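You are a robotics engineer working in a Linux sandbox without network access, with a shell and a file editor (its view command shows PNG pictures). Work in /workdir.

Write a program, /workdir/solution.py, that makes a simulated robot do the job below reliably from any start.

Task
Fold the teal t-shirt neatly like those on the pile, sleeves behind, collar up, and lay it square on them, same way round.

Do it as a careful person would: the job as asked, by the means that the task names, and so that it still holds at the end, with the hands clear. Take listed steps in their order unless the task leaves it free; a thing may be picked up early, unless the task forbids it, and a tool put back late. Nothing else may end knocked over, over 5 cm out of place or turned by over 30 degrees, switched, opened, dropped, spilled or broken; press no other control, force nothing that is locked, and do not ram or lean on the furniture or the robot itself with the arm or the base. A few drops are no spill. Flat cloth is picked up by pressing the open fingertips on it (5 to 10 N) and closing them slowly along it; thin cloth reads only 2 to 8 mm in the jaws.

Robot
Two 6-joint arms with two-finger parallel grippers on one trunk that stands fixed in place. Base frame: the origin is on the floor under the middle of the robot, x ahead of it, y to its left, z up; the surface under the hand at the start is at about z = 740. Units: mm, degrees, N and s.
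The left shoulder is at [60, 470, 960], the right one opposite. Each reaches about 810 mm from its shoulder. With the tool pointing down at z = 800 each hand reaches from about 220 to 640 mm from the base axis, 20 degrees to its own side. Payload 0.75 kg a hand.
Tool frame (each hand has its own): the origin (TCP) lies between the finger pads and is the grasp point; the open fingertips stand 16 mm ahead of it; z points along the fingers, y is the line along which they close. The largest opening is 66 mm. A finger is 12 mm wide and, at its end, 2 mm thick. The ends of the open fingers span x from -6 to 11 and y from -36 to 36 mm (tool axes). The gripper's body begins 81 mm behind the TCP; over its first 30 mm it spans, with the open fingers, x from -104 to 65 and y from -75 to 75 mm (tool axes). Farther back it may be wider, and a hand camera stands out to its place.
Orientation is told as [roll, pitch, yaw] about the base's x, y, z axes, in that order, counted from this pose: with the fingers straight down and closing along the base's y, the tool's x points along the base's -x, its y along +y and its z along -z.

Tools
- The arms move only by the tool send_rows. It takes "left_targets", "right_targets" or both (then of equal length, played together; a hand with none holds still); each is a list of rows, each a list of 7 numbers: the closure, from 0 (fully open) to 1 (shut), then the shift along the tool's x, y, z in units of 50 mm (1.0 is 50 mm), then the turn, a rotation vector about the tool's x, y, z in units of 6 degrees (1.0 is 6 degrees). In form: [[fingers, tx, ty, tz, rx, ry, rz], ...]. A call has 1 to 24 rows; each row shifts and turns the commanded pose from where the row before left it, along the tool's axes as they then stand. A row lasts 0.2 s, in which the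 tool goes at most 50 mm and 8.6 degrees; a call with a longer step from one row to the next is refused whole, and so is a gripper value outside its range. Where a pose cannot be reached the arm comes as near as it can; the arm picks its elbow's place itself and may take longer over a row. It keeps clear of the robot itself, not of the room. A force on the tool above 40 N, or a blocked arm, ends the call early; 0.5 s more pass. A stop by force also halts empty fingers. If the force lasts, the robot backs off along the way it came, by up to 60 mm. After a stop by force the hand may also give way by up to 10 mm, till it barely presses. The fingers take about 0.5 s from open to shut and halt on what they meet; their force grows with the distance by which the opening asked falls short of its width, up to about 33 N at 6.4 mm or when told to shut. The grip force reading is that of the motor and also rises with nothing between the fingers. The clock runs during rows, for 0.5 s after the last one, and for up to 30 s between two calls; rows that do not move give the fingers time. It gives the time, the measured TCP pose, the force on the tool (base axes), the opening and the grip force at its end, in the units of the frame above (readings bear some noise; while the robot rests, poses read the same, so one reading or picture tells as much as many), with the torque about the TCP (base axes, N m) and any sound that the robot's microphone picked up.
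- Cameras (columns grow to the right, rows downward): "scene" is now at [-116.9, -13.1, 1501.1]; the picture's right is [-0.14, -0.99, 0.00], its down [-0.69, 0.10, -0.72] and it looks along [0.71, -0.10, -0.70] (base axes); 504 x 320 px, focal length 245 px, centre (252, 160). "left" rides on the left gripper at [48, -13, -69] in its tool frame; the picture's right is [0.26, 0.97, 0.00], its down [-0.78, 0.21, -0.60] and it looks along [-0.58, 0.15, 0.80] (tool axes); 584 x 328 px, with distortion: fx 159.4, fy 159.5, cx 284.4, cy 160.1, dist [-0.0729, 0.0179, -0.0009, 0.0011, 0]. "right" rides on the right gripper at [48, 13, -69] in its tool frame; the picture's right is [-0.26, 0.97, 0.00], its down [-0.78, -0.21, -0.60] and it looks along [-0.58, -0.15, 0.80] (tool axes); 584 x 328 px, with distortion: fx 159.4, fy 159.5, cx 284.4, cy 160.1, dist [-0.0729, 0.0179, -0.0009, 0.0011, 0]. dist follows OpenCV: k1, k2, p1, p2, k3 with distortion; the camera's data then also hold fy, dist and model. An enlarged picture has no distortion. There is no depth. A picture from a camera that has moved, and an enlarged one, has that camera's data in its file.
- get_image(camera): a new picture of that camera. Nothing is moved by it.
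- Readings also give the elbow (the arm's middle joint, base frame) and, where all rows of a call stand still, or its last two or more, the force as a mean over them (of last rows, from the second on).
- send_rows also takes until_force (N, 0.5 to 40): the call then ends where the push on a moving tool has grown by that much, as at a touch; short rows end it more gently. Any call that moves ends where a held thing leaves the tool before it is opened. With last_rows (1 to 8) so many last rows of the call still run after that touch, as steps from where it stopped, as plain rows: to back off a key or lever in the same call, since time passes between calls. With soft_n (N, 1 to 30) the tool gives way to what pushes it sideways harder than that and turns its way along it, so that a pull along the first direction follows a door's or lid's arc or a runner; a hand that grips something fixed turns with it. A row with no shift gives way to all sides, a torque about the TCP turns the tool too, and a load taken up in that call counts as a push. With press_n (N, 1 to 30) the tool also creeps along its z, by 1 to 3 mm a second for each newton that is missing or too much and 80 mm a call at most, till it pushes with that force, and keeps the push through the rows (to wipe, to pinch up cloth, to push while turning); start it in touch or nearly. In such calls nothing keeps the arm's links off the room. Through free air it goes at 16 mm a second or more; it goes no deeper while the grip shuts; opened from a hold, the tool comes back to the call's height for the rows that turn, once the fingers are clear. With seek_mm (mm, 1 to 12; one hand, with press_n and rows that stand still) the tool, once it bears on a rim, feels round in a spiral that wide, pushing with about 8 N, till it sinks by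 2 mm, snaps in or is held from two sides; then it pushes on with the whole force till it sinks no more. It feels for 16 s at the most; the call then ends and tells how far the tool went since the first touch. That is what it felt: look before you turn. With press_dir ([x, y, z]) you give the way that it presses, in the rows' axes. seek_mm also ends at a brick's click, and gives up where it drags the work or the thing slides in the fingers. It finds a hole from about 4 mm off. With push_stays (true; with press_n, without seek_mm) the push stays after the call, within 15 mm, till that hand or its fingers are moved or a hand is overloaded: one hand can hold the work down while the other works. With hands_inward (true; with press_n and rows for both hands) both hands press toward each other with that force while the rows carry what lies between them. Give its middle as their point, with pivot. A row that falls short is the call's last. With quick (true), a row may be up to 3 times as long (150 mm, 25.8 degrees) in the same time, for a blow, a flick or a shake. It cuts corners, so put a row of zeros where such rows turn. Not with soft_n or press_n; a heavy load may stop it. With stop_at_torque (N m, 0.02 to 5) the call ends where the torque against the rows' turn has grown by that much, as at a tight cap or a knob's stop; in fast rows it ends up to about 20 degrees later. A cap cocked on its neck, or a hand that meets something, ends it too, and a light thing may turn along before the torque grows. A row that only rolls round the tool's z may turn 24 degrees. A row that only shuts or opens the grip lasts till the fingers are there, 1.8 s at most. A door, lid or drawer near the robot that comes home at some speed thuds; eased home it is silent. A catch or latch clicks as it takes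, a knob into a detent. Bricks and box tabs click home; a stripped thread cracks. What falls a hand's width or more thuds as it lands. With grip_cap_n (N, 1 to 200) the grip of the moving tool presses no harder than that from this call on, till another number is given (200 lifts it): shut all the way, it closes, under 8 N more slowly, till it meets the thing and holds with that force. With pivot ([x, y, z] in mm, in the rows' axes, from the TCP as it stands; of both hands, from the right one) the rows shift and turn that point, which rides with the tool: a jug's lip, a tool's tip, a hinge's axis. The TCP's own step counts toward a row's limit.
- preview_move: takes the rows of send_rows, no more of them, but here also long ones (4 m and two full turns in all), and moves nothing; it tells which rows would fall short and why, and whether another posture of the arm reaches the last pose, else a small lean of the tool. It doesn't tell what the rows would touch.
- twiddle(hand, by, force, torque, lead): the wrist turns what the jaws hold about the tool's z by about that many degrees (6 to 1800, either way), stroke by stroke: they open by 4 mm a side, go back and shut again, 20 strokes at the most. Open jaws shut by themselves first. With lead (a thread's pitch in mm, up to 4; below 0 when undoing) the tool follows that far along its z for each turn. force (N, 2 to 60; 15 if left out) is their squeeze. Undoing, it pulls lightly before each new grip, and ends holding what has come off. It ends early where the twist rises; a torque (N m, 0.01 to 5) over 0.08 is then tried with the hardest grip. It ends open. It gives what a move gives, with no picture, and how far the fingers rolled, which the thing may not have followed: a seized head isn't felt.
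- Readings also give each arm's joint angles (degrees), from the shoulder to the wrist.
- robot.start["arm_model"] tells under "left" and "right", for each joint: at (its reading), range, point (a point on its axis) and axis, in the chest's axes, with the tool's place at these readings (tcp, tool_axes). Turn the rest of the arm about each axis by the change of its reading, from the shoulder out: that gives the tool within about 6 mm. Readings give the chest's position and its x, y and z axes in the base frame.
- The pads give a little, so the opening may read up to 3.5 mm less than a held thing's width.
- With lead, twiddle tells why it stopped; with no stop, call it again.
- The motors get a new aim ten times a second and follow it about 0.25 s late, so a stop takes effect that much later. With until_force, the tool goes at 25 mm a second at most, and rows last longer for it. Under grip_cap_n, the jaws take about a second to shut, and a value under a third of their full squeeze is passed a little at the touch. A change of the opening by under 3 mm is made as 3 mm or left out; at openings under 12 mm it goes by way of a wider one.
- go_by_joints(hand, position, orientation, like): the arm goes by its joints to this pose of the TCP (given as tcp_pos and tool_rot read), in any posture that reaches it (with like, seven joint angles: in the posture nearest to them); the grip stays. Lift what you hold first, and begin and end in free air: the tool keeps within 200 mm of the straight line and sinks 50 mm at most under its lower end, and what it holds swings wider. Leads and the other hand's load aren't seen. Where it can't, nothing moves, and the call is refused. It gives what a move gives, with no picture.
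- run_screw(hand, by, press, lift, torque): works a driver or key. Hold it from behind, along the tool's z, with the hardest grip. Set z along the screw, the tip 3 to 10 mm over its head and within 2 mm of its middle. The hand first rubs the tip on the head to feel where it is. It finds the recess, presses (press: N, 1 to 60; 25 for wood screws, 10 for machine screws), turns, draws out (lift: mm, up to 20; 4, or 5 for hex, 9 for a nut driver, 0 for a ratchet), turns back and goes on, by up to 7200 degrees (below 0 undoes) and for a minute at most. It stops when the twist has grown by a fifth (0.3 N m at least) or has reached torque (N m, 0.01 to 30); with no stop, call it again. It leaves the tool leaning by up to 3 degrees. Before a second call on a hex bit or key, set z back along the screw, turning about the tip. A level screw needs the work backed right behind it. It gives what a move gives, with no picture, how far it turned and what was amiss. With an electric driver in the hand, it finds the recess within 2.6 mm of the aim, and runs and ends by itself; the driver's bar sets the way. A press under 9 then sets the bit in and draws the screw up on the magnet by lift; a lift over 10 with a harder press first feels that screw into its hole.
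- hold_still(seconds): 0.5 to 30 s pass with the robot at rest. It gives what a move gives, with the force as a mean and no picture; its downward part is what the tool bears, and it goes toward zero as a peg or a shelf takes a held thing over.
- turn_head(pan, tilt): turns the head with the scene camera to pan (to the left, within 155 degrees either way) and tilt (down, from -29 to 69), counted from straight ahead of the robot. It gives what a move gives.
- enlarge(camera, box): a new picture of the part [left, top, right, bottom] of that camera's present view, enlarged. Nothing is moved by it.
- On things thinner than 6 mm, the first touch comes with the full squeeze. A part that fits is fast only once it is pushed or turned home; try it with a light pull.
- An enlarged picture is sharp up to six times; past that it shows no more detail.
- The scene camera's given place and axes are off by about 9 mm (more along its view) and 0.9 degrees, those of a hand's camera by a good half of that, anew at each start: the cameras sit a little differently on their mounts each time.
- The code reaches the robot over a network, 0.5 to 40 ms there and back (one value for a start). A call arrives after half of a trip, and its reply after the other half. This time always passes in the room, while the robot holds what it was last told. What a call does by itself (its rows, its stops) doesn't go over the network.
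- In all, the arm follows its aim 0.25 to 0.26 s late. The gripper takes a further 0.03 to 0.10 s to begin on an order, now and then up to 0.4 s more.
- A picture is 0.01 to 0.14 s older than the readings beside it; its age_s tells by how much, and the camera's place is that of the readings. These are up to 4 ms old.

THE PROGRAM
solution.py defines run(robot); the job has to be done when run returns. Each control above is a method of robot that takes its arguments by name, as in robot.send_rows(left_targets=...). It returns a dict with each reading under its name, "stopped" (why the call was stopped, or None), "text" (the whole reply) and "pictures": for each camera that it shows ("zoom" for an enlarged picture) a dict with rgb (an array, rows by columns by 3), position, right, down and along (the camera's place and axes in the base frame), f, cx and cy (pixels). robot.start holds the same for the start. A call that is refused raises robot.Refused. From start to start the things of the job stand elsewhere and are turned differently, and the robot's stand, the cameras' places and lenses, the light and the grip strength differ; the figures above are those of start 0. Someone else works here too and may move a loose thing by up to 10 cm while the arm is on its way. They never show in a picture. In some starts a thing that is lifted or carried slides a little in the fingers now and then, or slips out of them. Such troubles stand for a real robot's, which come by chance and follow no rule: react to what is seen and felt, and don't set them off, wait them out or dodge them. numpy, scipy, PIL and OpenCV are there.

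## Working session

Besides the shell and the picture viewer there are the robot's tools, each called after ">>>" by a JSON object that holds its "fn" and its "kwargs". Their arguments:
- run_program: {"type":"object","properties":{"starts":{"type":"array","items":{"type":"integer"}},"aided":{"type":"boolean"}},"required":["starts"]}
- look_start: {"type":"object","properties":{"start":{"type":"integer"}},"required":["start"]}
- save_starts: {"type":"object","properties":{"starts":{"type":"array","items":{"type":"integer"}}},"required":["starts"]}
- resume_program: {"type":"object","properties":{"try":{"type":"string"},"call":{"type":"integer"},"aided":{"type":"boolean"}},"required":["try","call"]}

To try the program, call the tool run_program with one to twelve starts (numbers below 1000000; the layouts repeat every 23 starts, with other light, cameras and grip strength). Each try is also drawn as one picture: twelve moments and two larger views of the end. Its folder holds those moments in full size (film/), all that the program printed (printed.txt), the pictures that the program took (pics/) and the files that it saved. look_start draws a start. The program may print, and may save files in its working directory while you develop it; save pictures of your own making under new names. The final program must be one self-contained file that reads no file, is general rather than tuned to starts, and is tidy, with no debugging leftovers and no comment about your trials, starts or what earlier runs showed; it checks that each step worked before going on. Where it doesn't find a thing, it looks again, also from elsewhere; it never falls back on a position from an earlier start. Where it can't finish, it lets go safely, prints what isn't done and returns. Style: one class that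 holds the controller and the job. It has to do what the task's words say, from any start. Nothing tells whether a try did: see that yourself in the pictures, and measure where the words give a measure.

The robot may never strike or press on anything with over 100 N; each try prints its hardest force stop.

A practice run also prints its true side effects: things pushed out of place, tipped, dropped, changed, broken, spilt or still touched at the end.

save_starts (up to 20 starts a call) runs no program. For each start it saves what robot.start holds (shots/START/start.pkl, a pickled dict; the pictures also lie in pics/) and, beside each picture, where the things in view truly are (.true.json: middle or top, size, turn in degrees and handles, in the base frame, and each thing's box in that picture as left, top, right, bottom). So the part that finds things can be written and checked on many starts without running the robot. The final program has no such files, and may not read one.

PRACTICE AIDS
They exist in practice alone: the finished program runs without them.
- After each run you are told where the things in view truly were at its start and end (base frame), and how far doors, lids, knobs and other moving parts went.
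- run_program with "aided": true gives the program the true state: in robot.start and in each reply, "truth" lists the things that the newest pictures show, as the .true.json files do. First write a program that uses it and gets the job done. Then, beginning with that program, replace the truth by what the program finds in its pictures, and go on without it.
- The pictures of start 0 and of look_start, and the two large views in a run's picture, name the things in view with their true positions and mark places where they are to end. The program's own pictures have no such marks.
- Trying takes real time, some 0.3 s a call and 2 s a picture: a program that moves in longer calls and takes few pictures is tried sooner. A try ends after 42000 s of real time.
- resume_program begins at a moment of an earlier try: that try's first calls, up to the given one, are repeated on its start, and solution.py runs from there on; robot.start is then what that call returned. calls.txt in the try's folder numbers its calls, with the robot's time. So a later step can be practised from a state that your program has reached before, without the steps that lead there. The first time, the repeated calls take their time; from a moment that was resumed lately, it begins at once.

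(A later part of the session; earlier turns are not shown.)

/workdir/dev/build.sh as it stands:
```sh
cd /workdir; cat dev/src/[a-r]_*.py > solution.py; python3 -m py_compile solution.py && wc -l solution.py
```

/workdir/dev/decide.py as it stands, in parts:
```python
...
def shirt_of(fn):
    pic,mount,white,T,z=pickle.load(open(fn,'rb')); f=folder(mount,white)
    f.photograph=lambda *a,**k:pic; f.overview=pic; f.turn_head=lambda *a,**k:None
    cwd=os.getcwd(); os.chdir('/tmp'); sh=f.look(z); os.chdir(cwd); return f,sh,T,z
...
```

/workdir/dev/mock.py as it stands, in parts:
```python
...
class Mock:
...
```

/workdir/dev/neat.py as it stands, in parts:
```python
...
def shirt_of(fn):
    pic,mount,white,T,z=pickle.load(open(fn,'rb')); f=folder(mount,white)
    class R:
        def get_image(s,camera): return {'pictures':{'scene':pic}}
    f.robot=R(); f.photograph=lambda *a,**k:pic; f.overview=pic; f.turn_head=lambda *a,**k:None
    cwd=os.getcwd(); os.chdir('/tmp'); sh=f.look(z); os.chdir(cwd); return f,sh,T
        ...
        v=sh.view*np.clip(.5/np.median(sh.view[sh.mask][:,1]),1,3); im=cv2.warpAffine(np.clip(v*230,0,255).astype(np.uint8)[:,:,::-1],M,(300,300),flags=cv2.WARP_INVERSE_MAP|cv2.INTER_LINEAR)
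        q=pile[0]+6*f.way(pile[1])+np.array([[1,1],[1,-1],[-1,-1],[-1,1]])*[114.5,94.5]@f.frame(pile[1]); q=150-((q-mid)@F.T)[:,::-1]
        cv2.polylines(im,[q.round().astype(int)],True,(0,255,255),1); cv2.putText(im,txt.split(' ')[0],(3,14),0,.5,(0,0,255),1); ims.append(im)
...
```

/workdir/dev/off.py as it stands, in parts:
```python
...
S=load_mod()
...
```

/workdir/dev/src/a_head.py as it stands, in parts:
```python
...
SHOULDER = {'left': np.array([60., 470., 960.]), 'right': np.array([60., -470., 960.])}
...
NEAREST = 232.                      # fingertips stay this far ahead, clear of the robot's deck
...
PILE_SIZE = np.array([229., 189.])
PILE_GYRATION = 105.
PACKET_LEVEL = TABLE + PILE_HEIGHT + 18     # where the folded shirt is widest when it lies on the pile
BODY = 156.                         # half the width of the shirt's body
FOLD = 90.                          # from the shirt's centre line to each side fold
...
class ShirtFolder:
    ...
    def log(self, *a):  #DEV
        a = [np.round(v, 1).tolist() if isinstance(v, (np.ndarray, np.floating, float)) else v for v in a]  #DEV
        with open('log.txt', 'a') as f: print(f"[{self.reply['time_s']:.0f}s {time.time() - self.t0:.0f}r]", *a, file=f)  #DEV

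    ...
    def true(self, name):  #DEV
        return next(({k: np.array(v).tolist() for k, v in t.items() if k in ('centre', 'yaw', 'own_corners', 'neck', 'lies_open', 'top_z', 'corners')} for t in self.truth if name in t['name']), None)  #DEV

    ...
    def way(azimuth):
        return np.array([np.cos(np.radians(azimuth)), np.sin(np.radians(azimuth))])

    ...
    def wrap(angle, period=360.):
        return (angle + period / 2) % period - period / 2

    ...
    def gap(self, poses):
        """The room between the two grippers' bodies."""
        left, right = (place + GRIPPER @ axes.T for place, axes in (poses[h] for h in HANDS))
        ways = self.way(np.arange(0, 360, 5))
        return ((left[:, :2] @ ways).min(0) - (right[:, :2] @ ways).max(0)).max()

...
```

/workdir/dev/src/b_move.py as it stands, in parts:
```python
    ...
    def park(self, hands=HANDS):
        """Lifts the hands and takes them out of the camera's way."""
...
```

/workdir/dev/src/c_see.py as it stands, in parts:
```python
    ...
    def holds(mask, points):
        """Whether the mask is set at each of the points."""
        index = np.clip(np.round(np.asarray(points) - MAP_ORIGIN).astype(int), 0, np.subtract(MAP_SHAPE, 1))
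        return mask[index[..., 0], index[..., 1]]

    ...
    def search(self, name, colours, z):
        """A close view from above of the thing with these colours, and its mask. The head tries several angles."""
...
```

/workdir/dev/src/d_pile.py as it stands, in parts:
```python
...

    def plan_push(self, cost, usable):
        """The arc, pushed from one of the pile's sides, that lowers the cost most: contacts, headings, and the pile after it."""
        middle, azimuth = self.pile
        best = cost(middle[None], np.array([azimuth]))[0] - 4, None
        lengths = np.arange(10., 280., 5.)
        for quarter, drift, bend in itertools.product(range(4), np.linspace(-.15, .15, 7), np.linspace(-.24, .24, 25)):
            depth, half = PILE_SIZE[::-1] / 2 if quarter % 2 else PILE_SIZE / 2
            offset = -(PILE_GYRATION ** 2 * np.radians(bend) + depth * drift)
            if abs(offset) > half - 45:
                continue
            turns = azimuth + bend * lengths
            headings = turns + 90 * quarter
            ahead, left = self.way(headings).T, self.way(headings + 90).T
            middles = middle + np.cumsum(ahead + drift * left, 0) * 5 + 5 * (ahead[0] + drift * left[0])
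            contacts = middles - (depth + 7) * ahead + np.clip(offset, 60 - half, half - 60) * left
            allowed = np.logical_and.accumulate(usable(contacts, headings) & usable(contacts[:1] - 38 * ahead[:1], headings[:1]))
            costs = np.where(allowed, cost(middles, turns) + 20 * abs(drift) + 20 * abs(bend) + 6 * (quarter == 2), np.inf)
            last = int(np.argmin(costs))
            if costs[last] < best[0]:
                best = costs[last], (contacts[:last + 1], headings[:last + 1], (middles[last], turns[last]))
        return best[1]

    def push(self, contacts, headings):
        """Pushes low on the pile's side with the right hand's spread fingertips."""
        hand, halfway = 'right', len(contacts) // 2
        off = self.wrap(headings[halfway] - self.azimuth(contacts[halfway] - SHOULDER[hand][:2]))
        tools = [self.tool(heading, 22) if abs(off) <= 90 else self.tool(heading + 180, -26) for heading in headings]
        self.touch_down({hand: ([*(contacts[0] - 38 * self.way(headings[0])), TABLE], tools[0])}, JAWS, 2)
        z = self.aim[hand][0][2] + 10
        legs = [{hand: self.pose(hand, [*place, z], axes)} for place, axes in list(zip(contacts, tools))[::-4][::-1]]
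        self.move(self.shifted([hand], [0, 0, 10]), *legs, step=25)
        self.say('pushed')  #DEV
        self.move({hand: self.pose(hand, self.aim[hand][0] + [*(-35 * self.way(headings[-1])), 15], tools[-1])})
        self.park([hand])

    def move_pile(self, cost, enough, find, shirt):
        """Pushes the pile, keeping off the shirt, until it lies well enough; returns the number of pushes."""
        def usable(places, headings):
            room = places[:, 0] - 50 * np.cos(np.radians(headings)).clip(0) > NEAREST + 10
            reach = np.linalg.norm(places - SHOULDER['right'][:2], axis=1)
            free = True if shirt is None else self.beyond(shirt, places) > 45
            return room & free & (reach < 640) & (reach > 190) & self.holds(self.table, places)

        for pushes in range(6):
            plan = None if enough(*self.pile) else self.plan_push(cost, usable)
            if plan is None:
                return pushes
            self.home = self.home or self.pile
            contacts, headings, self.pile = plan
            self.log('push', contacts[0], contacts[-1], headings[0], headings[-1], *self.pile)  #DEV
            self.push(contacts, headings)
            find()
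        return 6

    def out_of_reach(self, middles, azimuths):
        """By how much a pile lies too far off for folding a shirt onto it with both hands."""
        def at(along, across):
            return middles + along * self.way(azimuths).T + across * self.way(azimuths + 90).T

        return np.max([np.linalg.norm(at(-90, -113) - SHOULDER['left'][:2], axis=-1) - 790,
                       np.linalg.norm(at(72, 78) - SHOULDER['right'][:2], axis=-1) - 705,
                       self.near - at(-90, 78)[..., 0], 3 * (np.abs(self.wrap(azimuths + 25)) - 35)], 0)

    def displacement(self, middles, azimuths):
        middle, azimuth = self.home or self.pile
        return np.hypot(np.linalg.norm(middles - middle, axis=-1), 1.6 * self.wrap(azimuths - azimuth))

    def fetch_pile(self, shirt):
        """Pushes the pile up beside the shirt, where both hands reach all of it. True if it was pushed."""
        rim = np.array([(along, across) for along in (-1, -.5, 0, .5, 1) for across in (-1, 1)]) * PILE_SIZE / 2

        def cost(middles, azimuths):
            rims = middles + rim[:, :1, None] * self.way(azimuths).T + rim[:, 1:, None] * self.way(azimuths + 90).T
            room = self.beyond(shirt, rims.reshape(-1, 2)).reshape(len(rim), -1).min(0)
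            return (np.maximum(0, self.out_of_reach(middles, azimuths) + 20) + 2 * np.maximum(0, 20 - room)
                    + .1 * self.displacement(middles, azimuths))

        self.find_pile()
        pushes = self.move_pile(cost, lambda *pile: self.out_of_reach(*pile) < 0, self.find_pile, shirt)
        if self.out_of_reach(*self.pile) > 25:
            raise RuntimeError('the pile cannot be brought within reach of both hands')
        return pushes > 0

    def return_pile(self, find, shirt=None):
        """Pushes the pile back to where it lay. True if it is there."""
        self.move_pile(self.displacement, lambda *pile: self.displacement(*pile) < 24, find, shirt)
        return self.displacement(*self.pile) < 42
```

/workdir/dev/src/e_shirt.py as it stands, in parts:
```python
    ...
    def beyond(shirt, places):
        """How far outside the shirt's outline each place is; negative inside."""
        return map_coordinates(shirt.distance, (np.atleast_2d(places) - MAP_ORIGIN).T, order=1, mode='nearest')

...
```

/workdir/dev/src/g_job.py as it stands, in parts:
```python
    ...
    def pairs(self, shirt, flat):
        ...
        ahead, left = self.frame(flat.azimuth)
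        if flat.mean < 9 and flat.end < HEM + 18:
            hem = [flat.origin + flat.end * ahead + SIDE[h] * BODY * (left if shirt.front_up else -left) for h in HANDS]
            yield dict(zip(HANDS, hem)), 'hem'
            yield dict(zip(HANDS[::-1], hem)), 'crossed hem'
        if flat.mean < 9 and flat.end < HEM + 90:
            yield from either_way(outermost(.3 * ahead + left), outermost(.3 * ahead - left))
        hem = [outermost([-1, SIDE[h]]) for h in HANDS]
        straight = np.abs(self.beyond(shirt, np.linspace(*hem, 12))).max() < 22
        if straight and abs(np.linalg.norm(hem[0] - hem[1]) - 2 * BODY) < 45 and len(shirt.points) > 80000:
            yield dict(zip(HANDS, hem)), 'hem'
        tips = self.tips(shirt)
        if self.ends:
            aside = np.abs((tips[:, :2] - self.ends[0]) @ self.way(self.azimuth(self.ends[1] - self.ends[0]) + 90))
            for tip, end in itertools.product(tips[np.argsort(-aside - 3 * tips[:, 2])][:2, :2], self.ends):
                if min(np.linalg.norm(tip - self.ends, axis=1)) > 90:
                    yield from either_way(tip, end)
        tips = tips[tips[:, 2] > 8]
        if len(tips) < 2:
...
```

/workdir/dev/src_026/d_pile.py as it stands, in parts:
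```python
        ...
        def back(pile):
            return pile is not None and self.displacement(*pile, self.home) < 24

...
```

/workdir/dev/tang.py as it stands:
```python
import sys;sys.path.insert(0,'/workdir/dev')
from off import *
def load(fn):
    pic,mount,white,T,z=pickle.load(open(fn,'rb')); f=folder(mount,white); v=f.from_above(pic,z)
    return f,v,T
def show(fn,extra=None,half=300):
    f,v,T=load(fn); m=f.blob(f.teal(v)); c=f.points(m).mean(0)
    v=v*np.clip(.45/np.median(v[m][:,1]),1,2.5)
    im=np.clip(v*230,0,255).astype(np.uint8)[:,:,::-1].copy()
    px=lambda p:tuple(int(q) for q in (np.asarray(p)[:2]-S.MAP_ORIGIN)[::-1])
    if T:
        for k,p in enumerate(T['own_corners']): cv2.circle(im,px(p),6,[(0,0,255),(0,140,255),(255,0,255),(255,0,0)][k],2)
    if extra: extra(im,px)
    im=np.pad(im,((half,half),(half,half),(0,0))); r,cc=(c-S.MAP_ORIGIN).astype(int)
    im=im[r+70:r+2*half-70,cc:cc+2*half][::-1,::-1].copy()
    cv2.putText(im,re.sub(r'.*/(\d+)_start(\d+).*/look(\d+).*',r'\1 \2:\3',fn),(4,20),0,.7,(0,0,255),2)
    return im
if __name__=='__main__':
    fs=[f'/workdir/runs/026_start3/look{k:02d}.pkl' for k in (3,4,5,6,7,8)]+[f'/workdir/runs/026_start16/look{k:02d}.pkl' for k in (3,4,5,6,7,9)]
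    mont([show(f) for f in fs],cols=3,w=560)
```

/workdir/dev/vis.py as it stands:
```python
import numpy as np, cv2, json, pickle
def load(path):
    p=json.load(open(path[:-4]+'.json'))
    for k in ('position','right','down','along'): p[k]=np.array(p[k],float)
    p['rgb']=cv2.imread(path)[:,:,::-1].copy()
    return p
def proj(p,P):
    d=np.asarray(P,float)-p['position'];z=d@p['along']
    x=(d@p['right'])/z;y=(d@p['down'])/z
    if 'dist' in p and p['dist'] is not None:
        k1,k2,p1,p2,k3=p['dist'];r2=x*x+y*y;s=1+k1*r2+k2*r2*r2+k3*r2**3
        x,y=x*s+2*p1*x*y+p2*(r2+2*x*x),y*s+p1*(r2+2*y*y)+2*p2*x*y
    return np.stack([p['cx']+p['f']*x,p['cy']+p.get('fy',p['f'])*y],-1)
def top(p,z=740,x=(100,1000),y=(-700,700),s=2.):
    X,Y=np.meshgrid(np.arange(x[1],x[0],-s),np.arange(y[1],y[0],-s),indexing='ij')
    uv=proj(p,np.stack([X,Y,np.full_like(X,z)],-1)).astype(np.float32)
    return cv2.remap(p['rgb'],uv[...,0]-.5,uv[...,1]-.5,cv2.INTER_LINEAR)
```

View /workdir/pics/a.png

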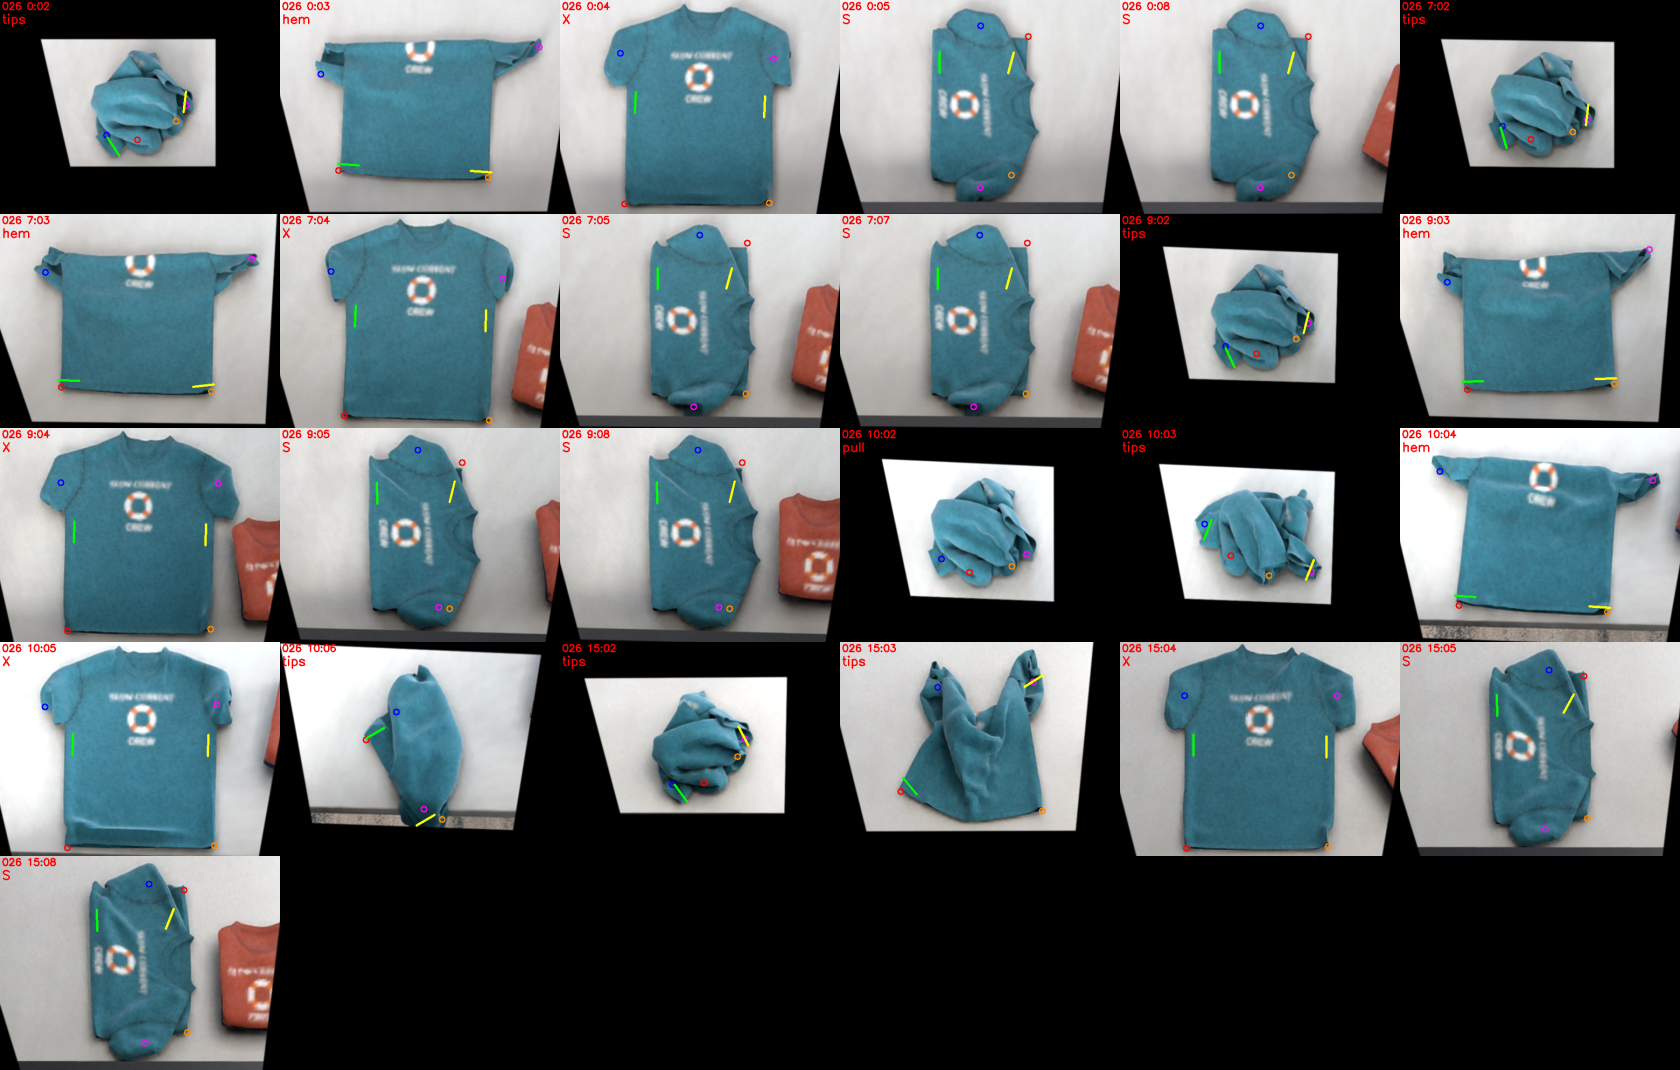

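```bash
cd /workdir; python3 - <<'E'
p='dev/src/g_job.py'; s=open(p).read()
s=s.replace("""        straight = np.abs(self.beyond(shirt, np.linspace(*hem, 12))).max() < 22
        if straight and abs(np.linalg.norm(hem[0] - hem[1]) - 2 * BODY) < 45 and len(shirt.points) > 80000:
""","""        straight = np.abs(self.beyond(shirt, np.linspace(*hem, 12)) + 18).max() < 36
        if straight and abs(np.linalg.norm(hem[0] - hem[1]) - 2 * BODY) < 40 and len(shirt.points) > 68000:
""")
open(p,'w').write(s)
p='dev/neat.py'; s=open(p).read()
s=s.replace("q=pile[0]+6*f.way(pile[1])+","q=pile[0]+").replace("""    class R:
        def get_image(s,camera): return {'pictures':{'scene':pic}}
    f.robot=R(); f.photograph""","    f.photograph")
open(p,'w').write(s)
E
sh dev/build.sh; python3 dev/decide.py 026; echo; cat dev/mock.py; cat shots/0/pics/*scene.true.json | head -60
```

```text
895 solution.py

0: tips, hem, X, S, S, 
1: tips, hem, X, S, S, 
2: tips, hem, X, S, S, 
3: tips, tips, tips, tips, tips, tips, tips, tips, tips, tips, tips, tips, tips, 
6: tips, hem, X, S, S, 
7: tips, hem, X, S, S, 
9: tips, hem, X, S, S, 
10: pull, tips, hem, X, tips, 
13: tips, hem, X, S, S, 
14: tips, hem, X, S, S, 
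15: tips, hem, X, S, S, 
16: tips, tips, tips, tips, tips, tips, tips, tips, crossed hem, tips, tips, tips, tips, tips, 
import sys;sys.path.insert(0,'/workdir/dev')
from off import *
from vis import load
from scipy.spatial.transform import Rotation as Ro
class Mock:
    def __init__(s):
        s.start=pickle.load(open('/workdir/shots/0/start.pkl','rb')); s.r=dict(s.start); s.t=0; s.calls=0
        s.p={h:(np.array(s.r[h+'_tcp_pos']),Ro.from_euler('xyz',s.r[h+'_tool_rot'],degrees=True).as_matrix()@S.DOWN) for h in S.HANDS}
    def out(s):
        s.r=dict(s.r); s.r['stopped']=None; s.r['time_s']=s.t; s.calls+=1
        for h,(p,R) in s.p.items():
            s.r[h+'_tcp_pos']=p.tolist(); s.r[h+'_tool_rot']=Ro.from_matrix(R@S.DOWN).as_euler('xyz',degrees=True).tolist()
        return s.r
    def send_rows(s,left_targets=None,right_targets=None,**k):
        for h,rows in zip(S.HANDS,(left_targets,right_targets)):
            if not rows: continue
            assert len(rows)<=24; worst=-99; m=3 if k.get('quick') else 1
            for r in rows:
                r=np.array(r); assert np.linalg.norm(r[1:4])<=1.0001*m and np.linalg.norm(r[4:])*6<=8.6*m and 0<=r[0]<=1,r
                p,R=s.p[h]; p=p+R@r[1:4]*50; R=R@Ro.from_rotvec(np.radians(r[4:]*6)).as_matrix(); s.p[h]=p,R
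                worst=max(worst,S.ShirtFolder.strain(h,p+16*R[:,2],R[:,2]))
            if worst>3: print('   overreach',h,round(worst),p.round())
            s.r[h+'_grip_width']=max(3.,66*(1-r[0]))
        s.t+=len(left_targets or right_targets)*.2+.5
        return s.out()
    def go_by_joints(s,hand,position,orientation): s.p[hand]=np.array(position),S.DOWN; s.t+=1; return s.out()
    def hold_still(s,seconds): return s.out()
    def turn_head(s,**k): return s.out()
    def get_image(s,camera): return {'pictures':{'scene':s.pic}}
    def enlarge(s,camera,box): return {'pictures':{'zoom':s.pic}}
def play(pics,pile=(np.array([420.,-300.]),10.)):
    os.chdir('/tmp'); m=Mock(); f=S.ShirtFolder(m); f.sketch=lambda *a,**k:None
    f.say=lambda t:None
    f.log=lambda *a:print(f'[{m.t:.0f}]',*[np.round(v).tolist() if isinstance(v,(np.ndarray,float)) else v for v in a][:7])
    m.pic=pics[0][0]; f.calibrate=lambda:None; f.find_pile=lambda around=None:pile
    look=f.look; it=iter(pics)
    def nxt(*a,**k):
        m.pic,f.mount,f.white=next(it,pics[-1])[:3]; f.overview=m.pic
        return look(*a,**k)
    f.look=nxt; f.run(); print('time',m.t,'calls',m.calls)
if __name__=='__main__':
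    pics=[pickle.load(open('/workdir/runs/018_start0/heap.pkl','rb'))]
    for s,n in ((0,16),(0,33),(5,34),(0,51),(0,66),(0,66)):
        p=load(f'/workdir/runs/010_start{s}/pics/{n:03d}_zoom.png'); pics.append((p,np.zeros(6),np.median(p['rgb'][20:60].reshape(-1,3),0)))
    play(pics)
{"time_s": 0.0, "things": [{"name": "teal crew t-shirt", "centre": [446.0, 159.0, 768.0], "corners": [[436.0, 258.0, 778.0], [345.0, 223.0, 753.0], [446.0, 47.0, 751.0], [568.0, 127.0, 747.0]], "top_z": 813.0, "own_corners": [[381.0, 168.0, 742.0], [421.0, 85.0, 742.0], [455.0, 63.0, 741.0], [391.0, 234.0, 741.0]], "lies_open": 0.21, "neck": [547.0, 152.0, 742.0], "box": [157, 179, 217, 231]}, {"name": "folded red crew t-shirt", "centre": [342.0, -359.0, 771.0], "size": [189.0, 229.0, 21.0], "yaw": -90.0, "tilt": 0, "foot_top_z": [761.0, 782.0], "box": [300, 184, 367, 239]}, {"name": "folded blue crew t-shirt", "centre": [353.0, -367.0, 750.0], "size": [189.0, 229.0, 21.0], "yaw": -92.0, "tilt": 0, "foot_top_z": [738.0, 762.0], "box": [304, 202, 364, 239]}]}
```

```bash
cd /workdir; cat > dev/plan.py <<'E'
"""push planner over all pile homes"""
import sys;sys.path.insert(0,'/workdir/dev')
from decide import *
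import json
f,sh,T,z=shirt_of('/workdir/runs/026_start0/look05.pkl')
for s in range(20):
    th=json.load(open(glob.glob(f'/workdir/shots/{s}/pics/*scene.true.json')[0]))['things']
    r=[t for t in th if 'folded' in t['name']]; r=max(r,key=lambda t:t['centre'][2])
    f.pile=(np.array(r['centre'][:2]),f.wrap(r['yaw']+90)); f.home=None; f.find_pile=lambda:None; P=[]
    f.push=lambda c,h:P.append((len(c)*5,round(h[0]),round(h[-1])))
    home=f.pile; t=time.time()
    try: f.fetch_pile(sh); ok='ok'
    except RuntimeError as e: ok='FAIL'
    there=f.pile; o=f.out_of_reach(*there); n=len(P); back=f.return_pile(lambda:None)
    print(s,home[0],round(home[1]),'->',there[0].round(),round(there[1]),'oor',round(float(o)),ok,P[:n],'| back',P[n:],round(float(f.displacement(*f.pile))),back,f'{time.time()-t:.1f}s')
E
python3 dev/plan.py
```

```text
0 [ 342. -359.] 0 -> [ 378. -215.] -27 oor -22 ok [(145, 88, 63)] | back [(145, 245, 270)] 2 True 0.2s
1 [ 323. -269.] -15 -> [ 343. -202.] -18 oor -21 ok [(65, 75, 72)] | back [(65, 253, 255)] 0 True 0.2s
2 [ 332. -241.] -31 -> [ 332. -241.] -31 oor -16 ok [] | back [] 0 True 0.0s
3 [ 407. -271.] 21 -> [ 381. -144.] 3 oor -21 ok [(125, 110, 93)] | back [(125, 274, 291)] 2 True 0.2s
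4 [ 453. -315.] -20 -> [ 518. -209.] -42 oor -20 ok [(120, 68, 48)] | back [(115, 230, 254)] 10 True 0.2s
5 [ 360. -413.] 0 -> [ 419. -219.] -33 oor -22 ok [(200, 88, 57)] | back [(200, 239, 270)] 3 True 0.2s
6 [ 446. -388.] 18 -> [ 453. -177.] -21 oor -21 ok [(210, 106, 69)] | back [(210, 251, 288)] 3 True 0.2s
7 [ 369. -194.] -14 -> [ 369. -194.] -14 oor -13 ok [] | back [] 0 True 0.0s
8 [ 430. -385.] -11 -> [ 521. -210.] -43 oor -20 ok [(195, 77, 47)] | back [(170, 229, 269), (40, 177, 172)] 8 True 0.3s
9 [ 391. -245.] 7 -> [ 386. -150.] -1 oor -21 ok [(90, 96, 89)] | back [(90, 270, 277)] 1 True 0.2s
10 [ 542. -304.] -13 -> [ 419. -240.] -41 oor -23 ok [(135, 165, 139)] | back [(135, -39, -13)] 3 True 0.2s
11 [ 431. -178.] -12 -> [ 431. -178.] -12 oor -6 ok [] | back [] 0 True 0.0s
12 [ 327. -251.] 10 -> [ 330. -176.] -8 oor -20 ok [(70, 98, 82)] | back [(70, 264, 280)] 2 True 0.2s
13 [ 450. -357.] -25 -> [ 536. -229.] -53 oor -20 ok [(150, 63, 37)] | back [(65, -53, -53)] 144 False 0.3s
14 [ 355. -246.] -29 -> [ 355. -246.] -29 oor -2 ok [] | back [] 0 True 0.0s
15 [ 420. -285.] 30 -> [ 379. -142.] 3 oor -21 ok [(145, 118, 93)] | back [(145, 275, 300)] 2 True 0.2s
16 [ 383. -327.] 27 -> [ 345. -158.] -1 oor -25 ok [(170, 115, 89)] | back [(170, 271, 297)] 3 True 0.2s
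17 [ 469. -318.] 13 -> [ 472. -150.] -14 oor -23 ok [(165, 101, 76)] | back [(165, 257, 283)] 2 True 0.2s
18 [ 426. -256.] 8 -> [ 417. -136.] 1 oor -21 ok [(115, 97, 91)] | back [(115, 271, 278)] 1 True 0.2s
19 [ 470. -212.] 18 -> [ 455. -118.] 1 oor -23 ok [(90, 106, 91)] | back [(90, 273, 288)] 2 True 0.2s
```

```bash
cd /workdir; cat > dev/mock2.py <<'E'
import sys;sys.path.insert(0,'/workdir/dev')
from mock import *
class Refused(Exception): pass
Mock.Refused=Refused
def go(pile,pics,method,variant=0):
    os.chdir('/tmp'); m=Mock(); f=S.ShirtFolder(m); f.sketch=lambda *a,**k:None
    f.say=lambda t:print('  ',t,*[(np.round(f.aim[h][0]).tolist(),round(np.degrees(np.arccos(min(1,-f.aim[h][1][2,2]))))) for h in S.HANDS],round(f.gap(f.aim))) if t=='carried' and '-v' in sys.argv else None
    f.log=lambda *a:print(f'[{m.t:.0f}]',*[np.round(v).tolist() if isinstance(v,(np.ndarray,float)) else v for v in a][:9]) if a[0] not in ('look','fit') else None
    m.pic=pics[0][0]; f.calibrate=lambda:None; f.pile=pile; f.find_pile=lambda:None; f.overview=m.pic
    look=f.look; it=iter(pics)
    def nxt(*a,**k):
        m.pic,f.mount,f.white=next(it,pics[-1])[:3]; f.overview=m.pic
        return look(*a,**k)
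    f.look=nxt; f.variant=variant; f.park(); print(getattr(f,method)()); print('time',m.t,'calls',m.calls)
if __name__=='__main__':
    L=lambda p:pickle.load(open('/workdir/runs/'+p,'rb'))
    seq=lambda s,*n:[L(f'026_start{s}/look{k:02d}.pkl') for k in n]
    import time;t=time.time()
    go((np.array([342.,-359.]),0.),seq(10,2)+seq(16,10)+seq(16,10)+seq(0,2,3,4,5,5,5)+[L(sorted(glob.glob('/workdir/runs/026_start0/look*'))[-2][14:])],'run'); print(time.time()-t)
E
ls runs/026_start0/look* runs/026_start16/look* | tr '\n' ' '; python3 dev/mock2.py 2>&1 | cut -c1-220 | head -90
```

```text
runs/026_start0/look02.pkl runs/026_start0/look03.pkl runs/026_start0/look04.pkl runs/026_start0/look05.pkl runs/026_start0/look08.pkl runs/026_start0/look09.pkl runs/026_start0/look10.pkl runs/026_start0/look11.pkl runs/026_start16/look02.pkl runs/026_start16/look03.pkl runs/026_start16/look04.pkl runs/026_start16/look05.pkl runs/026_start16/look06.pkl runs/026_start16/look07.pkl runs/026_start16/look08.pkl runs/026_start16/look09.pkl runs/026_start16/look10.pkl runs/026_start16/look11.pkl runs/026_start16/look12.pkl runs/026_start16/look13.pkl runs/026_start16/look14.pkl runs/026_start16/look15.pkl [5] variant 0
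[8] pinch [659.0, 137.0, -30.0, 30.0]
[26] shake crossed hem {'right': array([271.66921402, -99.38925121]), 'left': array([284.60711184, 212.34238145])} 0
[26] pinch [291.0, -80.0, -3.0, 0.0] [306.0, 191.0, -3.0, 0.0]
[37] taut 156.0
[52] pinch [287.0, -43.0, -89.0, 0.0] [553.0, -40.0, 61.0, 21.0]
[65] taut 156.0
[82] shake tips {'left': array([565.28556731, 157.43350179]), 'right': array([264., -93.])} 2
[82] pinch [553.0, 160.0, 26.0, 0.0] [411.0, 90.0, 26.0, 27.0]
[96] taut 260.0
[108] shake hem {'left': array([321., 254.]), 'right': array([305., -61.])} 2
[108] pinch [334.0, 237.0, -3.0, 0.0] [319.0, -47.0, -3.0, 0.0]
[119] taut 156.0
[133] pinch [464.0, 191.0, -92.0, 0.0] [455.0, -86.0, 88.0, 0.0]
[144] taut 160.0
[161] push [305.0, -449.0] [301.0, -289.0] 88.0 63.0 [378.0, -215.0] -27.0
[173] pinch [519.0, 197.0, -91.0, 9.0] [517.0, 43.0, 74.0, 39.0]
[184] hanging 77.0 None
[202] packet [383.0, 92.0] -1.0 None None
[202] faults [383.0, 214.0] edges [-213.0, 249.0] [-79.0, 340.0] fill 79.0 out 14.0
[202] pinch [435.0, -249.0, -27.0, 0.0]
[228] pinch [435.0, -249.0, -27.0, 0.0]
[255] pinch [435.0, -249.0, -27.0, 0.0]
[281] pinch [435.0, -249.0, -27.0, 0.0]
[308] pinch [435.0, -249.0, -27.0, 0.0]
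[334] pinch [435.0, -249.0, -27.0, 0.0]
[360] pinch [435.0, -249.0, -27.0, 0.0]
[387] pinch [435.0, -249.0, -27.0, 0.0]
[413] pinch [435.0, -249.0, -27.0, 0.0]
[440] pinch [435.0, -249.0, -27.0, 0.0]
[466] pinch [435.0, -249.0, -27.0, 0.0]
[492] pinch [435.0, -249.0, -27.0, 0.0]
[519] pinch [435.0, -249.0, -27.0, 0.0]
[545] pinch [435.0, -249.0, -27.0, 0.0]
[572] pinch [435.0, -249.0, -27.0, 0.0]
[598] pinch [435.0, -249.0, -27.0, 0.0]
[624] pinch [435.0, -249.0, -27.0, 0.0]
[651] pinch [435.0, -249.0, -27.0, 0.0]
[677] pinch [435.0, -249.0, -27.0, 0.0]
[704] pinch [435.0, -249.0, -27.0, 0.0]
[730] pinch [435.0, -249.0, -27.0, 0.0]
[756] pinch [435.0, -249.0, -27.0, 0.0]
[783] pinch [435.0, -249.0, -27.0, 0.0]
[809] pinch [435.0, -249.0, -27.0, 0.0]
Not done: the t-shirt could not be folded
None
time 840.7000000000019 calls 477
6.103235483169556
```

```bash
cd /workdir; cat > dev/plan.py <<'E'
"""push planner over all pile homes"""
import sys;sys.path.insert(0,'/workdir/dev')
from decide import *
import json
f,sh,T,z=shirt_of('/workdir/runs/026_start0/look05.pkl')
def one(home,tag,show):
    f.pile=home; f.home=None; f.find_pile=lambda:None; P=[]
    f.push=lambda c,h:P.append((len(c)*5,round(h[0]),round(h[-1])))
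    try: f.fetch_pile(sh); ok='ok'
    except RuntimeError as e: ok='FAIL'
    there=f.pile; o=f.out_of_reach(*there); n=len(P); back=f.return_pile(lambda:None)
    if show or ok!='ok' or not back or o>0: print(tag,home[0].round(),round(home[1]),'->',there[0].round(),round(there[1]),'oor',round(float(o)),ok,P[:n],'| back',P[n:],round(float(f.displacement(*f.pile))),back)
    return len(P)
for s in range(20):
    th=json.load(open(glob.glob(f'/workdir/shots/{s}/pics/*scene.true.json')[0]))['things']
    r=[t for t in th if 'folded' in t['name']]; r=max(r,key=lambda t:t['centre'][2])
    one((np.array(r['centre'][:2]),f.wrap(r['yaw']+90)),s,s in (4,8,10,13,17))
rng=np.random.default_rng(0)
N=[one((rng.uniform([320,-420],[545,-175]),rng.uniform(-32,32)),'r',False) for _ in range(150)]
print(np.bincount(N))
E
python3 dev/plan.py
```

```text
4 [ 453. -315.] -20 -> [ 518. -209.] -42 oor -20 ok [(120, 68, 48)] | back [(115, 230, 254)] 10 True
8 [ 430. -385.] -11 -> [ 521. -210.] -43 oor -20 ok [(195, 77, 47)] | back [(170, 229, 269), (40, 177, 172)] 8 True
10 [ 542. -304.] -13 -> [ 419. -240.] -41 oor -23 ok [(135, 165, 139)] | back [(135, -39, -13)] 3 True
13 [ 450. -357.] -25 -> [ 536. -229.] -53 oor -20 ok [(150, 63, 37)] | back [(65, -53, -53)] 144 False
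17 [ 469. -318.] 13 -> [ 472. -150.] -14 oor -23 ok [(165, 101, 76)] | back [(165, 257, 283)] 2 True
r [ 324. -221.] 26 -> [ 313. -136.] 6 oor 16 ok [(80, 114, 96)] | back [(80, 278, 291)] 8 True
r [ 530. -220.] -32 -> [ 560. -180.] -39 oor -20 ok [(45, 57, 51)] | back [] 51 False
r [ 513. -412.] 15 -> [ 553. -162.] -32 oor -21 ok [(255, 103, 58)] | back [(200, -34, -65)] 212 False
r [ 541. -252.] 10 -> [ 526. -132.] -12 oor -10 ok [(115, 98, 78)] | back [(50, -12, -12)] 113 False
r [ 475. -325.] -23 -> [ 551. -214.] -50 oor -20 ok [(130, 65, 40)] | back [(50, -50, -50)] 129 False
r [ 482. -291.] -12 -> [ 530. -171.] -30 oor -20 ok [(125, 76, 60)] | back [] 133 False
r [ 520. -364.] 8 -> [ 539. -163.] -29 oor -20 ok [(200, 96, 61)] | back [(140, -31, -52)] 174 False
r [ 534. -307.] 16 -> [ 516. -144.] -20 oor -24 ok [(160, 104, 70)] | back [(85, -20, -20)] 147 False
r [ 530. -392.] 15 -> [ 542. -167.] -31 oor -21 ok [(225, 103, 59)] | back [(175, -33, -60)] 184 False
r [ 514. -180.] 29 -> [ 520. -110.] 5 oor 7 ok [(65, 117, 102), (25, 10, 5)] | back [(65, 278, 292)] 17 True
r [ 353. -182.] 25 -> [ 339. -139.] 14 oor 12 ok [(40, 113, 104)] | back [(40, 287, 295)] 1 True
r [ 505. -302.] -17 -> [ 565. -188.] -43 oor -20 ok [(125, 71, 47)] | back [(45, -43, -43)] 125 False
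r [ 500. -194.] -15 -> [ 516. -141.] -17 oor -20 ok [(50, 75, 73)] | back [] 55 False
r [ 447. -357.] -17 -> [ 539. -204.] -45 oor -23 ok [(175, 72, 45)] | back [(60, -45, -45)] 171 False
r [ 502. -283.] -14 -> [ 553. -164.] -32 oor -20 ok [(125, 75, 58)] | back [] 133 False
r [ 536. -329.] 3 -> [ 549. -155.] -28 oor -20 ok [(170, 92, 62)] | back [(105, -29, -39)] 153 False
r [ 532. -389.] 23 -> [ 547. -158.] -29 oor -22 ok [(235, 111, 61)] | back [(175, -31, -58)] 200 False
r [ 518. -295.] -10 -> [ 558. -172.] -36 oor -21 ok [(125, 78, 54)] | back [(55, -36, -36)] 123 False
r [ 483. -398.] -7 -> [ 574. -186.] -44 oor -21 ok [(230, 82, 46)] | back [(170, -46, -72)] 197 False
r [ 508. -326.] -11 -> [ 575. -189.] -45 oor -20 ok [(150, 77, 45)] | back [(65, -45, -45)] 146 False
r [ 544. -229.] -1 -> [ 538. -128.] -9 oor -2 ok [(95, 88, 81)] | back [] 102 False
r [ 448. -397.] -7 -> [ 543. -197.] -43 oor -22 ok [(220, 81, 47)] | back [(145, -45, -67)] 198 False
r [ 522. -277.] -29 -> [ 581. -203.] -52 oor -20 ok [(90, 58, 38)] | back [] 101 False
r [ 477. -340.] -21 -> [ 562. -206.] -50 oor -20 ok [(155, 67, 40)] | back [(60, -50, -50)] 151 False
r [ 472. -331.] -11 -> [ 541. -189.] -40 oor -23 ok [(155, 77, 50)] | back [(55, -40, -40)] 153 False
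r [ 532. -371.] 1 -> [ 575. -183.] -42 oor -17 ok [(190, 89, 48)] | back [(130, -43, -56)] 163 False
r [ 498. -284.] -18 -> [ 553. -178.] -37 oor -20 ok [(115, 71, 53)] | back [] 123 False
r [ 409. -177.] 27 -> [ 321. -118.] -14 oor -21 ok [(95, 205, 183), (80, 91, 76)] | back [(90, 259, 279), (30, 99, 99)] 82 False
r [ 505. -277.] -1 -> [ 539. -163.] -30 oor -23 ok [(115, 86, 60)] | back [(40, -30, -30)] 119 False
r [ 483. -400.] -9 -> [ 562. -186.] -42 oor -21 ok [(225, 79, 48)] | back [(170, -43, -70)] 190 False
r [ 512. -219.] -7 -> [ 522. -144.] -19 oor -19 ok [(70, 81, 71)] | back [] 78 False
r [ 525. -218.] -21 -> [ 553. -165.] -33 oor -21 ok [(55, 67, 57)] | back [] 63 False
r [ 488. -399.] -5 -> [ 551. -158.] -30 oor -20 ok [(245, 84, 60)] | back [(180, -31, -59)] 214 False
r [ 543. -355.] 21 -> [ 547. -156.] -28 oor -20 ok [(200, 109, 62)] | back [(125, -29, -38)] 178 False
r [ 541. -215.] 18 -> [ 532. -121.] -5 oor -1 ok [(90, 105, 85)] | back [] 101 False
r [ 520. -265.] -9 -> [ 554. -161.] -31 oor -20 ok [(105, 79, 59)] | back [(35, -31, -31)] 108 False
[ 10  10 124   4   2]
```

```bash
cd /workdir; python3 - <<'E'
import re,ast,glob,numpy as np
way=lambda a:np.array([np.cos(np.radians(a)),np.sin(np.radians(a))])
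for d in sorted(glob.glob('runs/02[3-6]_*')):
    try: L=open(d+'/log.txt').read().split('\n')
    except: continue
    last=None;push=None
    for l in L:
        if re.search(r'\] (pile|packet) ',l):
            T=re.findall(r'\{.*?\}',l)
            if len(T)==2:
                r,b=map(ast.literal_eval,T); a=r['yaw']+90
                rel=np.r_[(np.array(r['centre'][:2])-b['centre'][:2])@np.array([way(a),way(a+90)]).T,r['yaw']-b['yaw']].round()
                if push and last is not None: print(d[5:],l.split()[2],push,last,'->',rel)
                last=rel
            push=None
        m=re.search(r'\] push (\[.*?\]) (\[.*?\]) (\S+) (\S+)',l)
        if m:
            c=np.array(ast.literal_eval(m[1])); v=c-[60,-470]; push=(round(np.linalg.norm(v)),round((float(m[3])-np.degrees(np.arctan2(v[1],v[0]))+180)%360-180))
E
```

```text
025_start0 packet (467, -164) [-11.   8.   2.] -> [-10.  -2.   5.]
025_start0 packet (369, 108) [-10.  -2.   5.] -> [-6.  4.  5.]
025_start0 packet (396, -177) [-6.  4.  5.] -> [-6.  5.  6.]
025_start13 packet (418, 179) [-7.  3.  2.] -> [-57.  -5.  -4.]
026_start0 packet (458, -162) [-11.   8.   2.] -> [-13.   0.   2.]
026_start13 packet (530, -165) [-7.  3.  2.] -> [-5. -0.  3.]
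026_start6 packet (547, -167) [-12.   4.   2.] -> [-14. -10.   4.]
```

```bash
cd /workdir; python3 - <<'E'
p='dev/src/d_pile.py'; s=open(p).read()
s=s.replace("""            return (np.maximum(0, self.out_of_reach(middles, azimuths) + 20) + 2 * np.maximum(0, 20 - room)
                    + .1 * self.displacement(middles, azimuths))
""","""            return (np.maximum(0, self.out_of_reach(middles, azimuths) + 20) + 2 * np.maximum(0, 20 - room)
                    + .1 * self.displacement(middles, azimuths))
""")
s=s.replace('''        """By how much a pile lies too far off for folding a shirt onto it with both hands."""''','''        """By how much a pile lies too far off for folding a shirt onto it with both hands, or for pushing it back."""''')
s=s.replace("""                       np.linalg.norm(at(72, 78) - SHOULDER['right'][:2], axis=-1) - 705,
""","""                       np.linalg.norm(at(72, 78) - SHOULDER['right'][:2], axis=-1) - 705,
                       np.linalg.norm(at(-25, 140) - SHOULDER['right'][:2], axis=-1) - 645,
""")
open(p,'w').write(s)
E
python3 dev/plan.py
```

```text
4 [ 453. -315.] -20 -> [ 492. -223.] -42 oor -17 ok [(95, 68, 48)] | back [(95, 230, 250)] 3 True
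8 [ 430. -385.] -11 -> [ 479. -186.] -27 oor -20 ok [(200, 78, 63)] | back [(200, 243, 259)] 2 True
10 [ 542. -304.] -13 -> [ 419. -240.] -41 oor -23 ok [(135, 165, 139)] | back [(135, -39, -13)] 3 True
13 [ 450. -357.] -25 -> [ 362. -285.] -53 oor -22 ok [(110, 153, 127)] | back [(105, -52, -46), (35, 46, 54)] 20 True
17 [ 469. -318.] 13 -> [ 452. -129.] -2 oor -21 ok [(185, 102, 88)] | back [(185, 269, 283)] 1 True
r [ 324. -221.] 26 -> [ 313. -136.] 6 oor 16 ok [(80, 114, 96)] | back [(80, 278, 291)] 8 True
r [ 541. -252.] 10 -> [ 508. -120.] 2 oor 2 ok [(130, 99, 92)] | back [(130, 272, 280)] 1 True
r [ 529. -183.] -31 -> [ 481. -155.] -29 oor 3 ok [(50, 149, 151)] | back [(50, -29, -31)] 0 True
r [ 514. -180.] 29 -> [ 520. -110.] 5 oor 7 ok [(65, 117, 102), (25, 10, 5)] | back [(65, 278, 292)] 17 True
r [ 353. -182.] 25 -> [ 339. -139.] 14 oor 12 ok [(40, 113, 104)] | back [(40, 287, 295)] 1 True
r [ 536. -193.] 16 -> [ 509. -112.] 4 oor 2 ok [(80, 104, 94)] | back [(80, 275, 286)] 1 True
r [ 483. -398.] -7 -> [ 307. -295.] -53 oor -21 ok [(205, 171, 127)] | back [] 217 False
r [ 544. -229.] -1 -> [ 523. -114.] 4 oor 10 ok [(110, 89, 94)] | back [(100, 275, 286)] 34 True
r [ 472. -331.] -11 -> [ 350. -266.] -44 oor -23 ok [(135, 167, 136)] | back [(45, 47, 55), (120, -36, -43)] 52 False
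r [ 409. -177.] 27 -> [ 321. -118.] -14 oor -21 ok [(95, 205, 183), (80, 91, 76)] | back [(90, 259, 279), (30, 99, 99)] 82 False
r [ 483. -400.] -9 -> [ 318. -296.] -53 oor -20 ok [(195, 168, 127)] | back [] 207 False
r [ 541. -215.] 18 -> [ 507. -115.] 3 oor 1 ok [(100, 106, 93)] | back [(100, 275, 288)] 1 True
[  9   2 125   8   4   0   2]
```

```bash
cd /workdir; python3 - <<'E'
p='dev/src/d_pile.py'; s=open(p).read()
a=s.index("    def plan_push("); b=s.index("    def push(")
s=s[:a]+'''    def can_push(self, contacts, headings, shirt):
        """Whether the right hand has reach and room at each place, and at the one behind it where it would come down."""
        places = np.array([contacts, contacts - STAND_OFF * self.way(headings).T])
        reach = np.linalg.norm(places - SHOULDER['right'][:2], axis=-1)
        room = places[..., 0] - 50 * np.cos(np.radians(headings)).clip(0) > NEAREST + 10
        free = shirt is None or self.beyond(shirt, places.reshape(-1, 2)).reshape(2, -1) > 45
        return room & free & (reach < 640) & (reach > 190) & self.holds(self.table, places)

    def plan_push(self, cost, shirt, for_good):
        """The arc, pushed from one of the pile's sides, that lowers the cost most: contacts, headings, and the pile after it.

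        Unless the pile is moved for good, the arc must be one that can be pushed the other way too.
        """
        middle, azimuth = self.pile
        best = cost(middle[None], np.array([azimuth]))[0] - 4, None
        for quarter, drift, bend in itertools.product(range(4), np.linspace(-.15, .15, 7), np.linspace(-.24, .24, 25)):
            depth, half = PILE_SIZE[::-1] / 2 if quarter % 2 else PILE_SIZE / 2
            turning, drifting = -PILE_GYRATION ** 2 * np.radians(bend), -depth * drift
            if abs(turning + drifting) > half - 45:
                continue
            turns = azimuth + bend * np.arange(10., 280., 5.)
            headings = turns + 90 * quarter
            ahead, left = self.way(headings).T, self.way(headings + 90).T
            middles = middle + np.cumsum(ahead + drift * left, 0) * 5 + 5 * (ahead[0] + drift * left[0])
            contacts = middles - (depth + 7) * ahead + np.clip(turning + drifting, 60 - half, half - 60) * left
            opposite = middles + (depth + 7) * ahead + np.clip(turning - drifting, 60 - half, half - 60) * left
            pushing, starting = self.can_push(contacts, headings, shirt)
            allowed = np.logical_and.accumulate(pushing) & starting[0] & (for_good | self.can_push(opposite, headings + 180, None).all(0))
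            costs = np.where(allowed, cost(middles, turns) + 20 * abs(drift) + 20 * abs(bend) + 6 * (quarter == 2), np.inf)
            last = int(np.argmin(costs))
            if costs[last] < best[0]:
                best = costs[last], (contacts[:last + 1], headings[:last + 1], (middles[last], turns[last]))
        return best[1]

'''+s[b:]
a=s.index("    def move_pile("); b=s.index("        for pushes in range(6):")
s=s[:a]+'''    def move_pile(self, cost, enough, find, shirt, for_good):
        """Pushes the pile, keeping off the shirt, until it lies well enough; returns the number of pushes."""
'''+s[b:]
s=s.replace("self.plan_push(cost, usable)","self.plan_push(cost, shirt, for_good)")
s=s.replace("self.find_pile, shirt)\n        if self.out","self.find_pile, shirt, for_good=False)\n        if self.out")
s=s.replace("< 24, find, shirt)","< 24, find, shirt, for_good=True)")
s=s.replace("contacts[0] - 38 *","contacts[0] - STAND_OFF *")
s=s.replace("""                       np.linalg.norm(at(-25, 140) - SHOULDER['right'][:2], axis=-1) - 645,
""","").replace(" with both hands, or for pushing it back."," with both hands.")
open(p,'w').write(s)
p='dev/src/a_head.py'; s=open(p).read()
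s=s.replace("PILE_GYRATION = 105.\n","PILE_GYRATION = 105.\nSTAND_OFF = 38.                     # from where a pushing hand comes down to where it meets the pile\n")
open(p,'w').write(s)
E
python3 dev/plan.py
```

```text
4 [ 453. -315.] -20 -> [ 501. -216.] -42 oor -20 ok [(105, 68, 48)] | back [(105, 230, 250)] 2 True
8 [ 430. -385.] -11 -> [ 503. -206.] -38 oor -19 ok [(190, 78, 52)] | back [(190, 233, 259)] 2 True
10 [ 542. -304.] -13 -> [ 425. -240.] -43 oor -25 ok [(130, 165, 137)] | back [(130, -40, -13)] 3 True
13 [ 450. -357.] -25 -> [ 516. -251.] -55 oor -12 ok [(120, 63, 35)] | back [(120, 217, 245)] 3 True
17 [ 469. -318.] 13 -> [ 472. -150.] -14 oor -23 ok [(165, 101, 76)] | back [(165, 257, 283)] 2 True
r [ 324. -221.] 26 -> [ 313. -136.] 6 oor 16 ok [(80, 114, 96)] | back [(80, 278, 291)] 8 True
r [ 541. -252.] 10 -> [ 505. -120.] 4 oor 7 ok [(130, 99, 94)] | back [(130, 275, 280)] 1 True
r [ 514. -180.] 29 -> [ 490. -114.] 12 oor 13 ok [(65, 117, 102)] | back [(65, 285, 299)] 2 True
r [ 353. -182.] 25 -> [ 339. -139.] 14 oor 12 ok [(40, 113, 104)] | back [(40, 287, 295)] 1 True
r [ 536. -329.] 3 -> [ 492. -122.] 3 oor 1 ok [(205, 93, 93)] | back [(205, 273, 273)] 0 True
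r [ 518. -295.] -10 -> [ 490. -121.] 11 oor 16 ok [(170, 81, 101)] | back [(170, 280, 260)] 2 True
r [ 508. -326.] -11 -> [ 488. -126.] 5 oor 6 ok [(195, 80, 95)] | back [(195, 274, 259)] 1 True
r [ 544. -229.] -1 -> [ 542. -173.] -12 oor 33 FAIL [(50, 87, 78)] | back [(50, 260, 269)] 2 True
r [ 409. -177.] 27 -> [ 399. -154.] 21 oor 33 FAIL [(20, 115, 111)] | back [(20, 293, 297)] 1 True
[ 10   1 133   2   4]
```

```bash
cd /workdir; sh dev/build.sh; python3 dev/mock2.py 2>&1 | cut -c1-160 | sed -n '10,18p'
```

```text
902 solution.py
[96] taut 260.0
[108] shake hem {'left': array([321., 254.]), 'right': array([305., -61.])} 2
[108] pinch [334.0, 237.0, -3.0, 0.0] [319.0, -47.0, -3.0, 0.0]
[119] taut 156.0
[133] pinch [464.0, 191.0, -92.0, 0.0] [455.0, -86.0, 88.0, 0.0]
[144] taut 160.0
[161] push [305.0, -449.0] [301.0, -289.0] 88.0 63.0 [378.0, -215.0] -27.0
[173] pinch [519.0, 197.0, -91.0, 9.0] [517.0, 43.0, 74.0, 39.0]
[184] hanging 77.0 None
```

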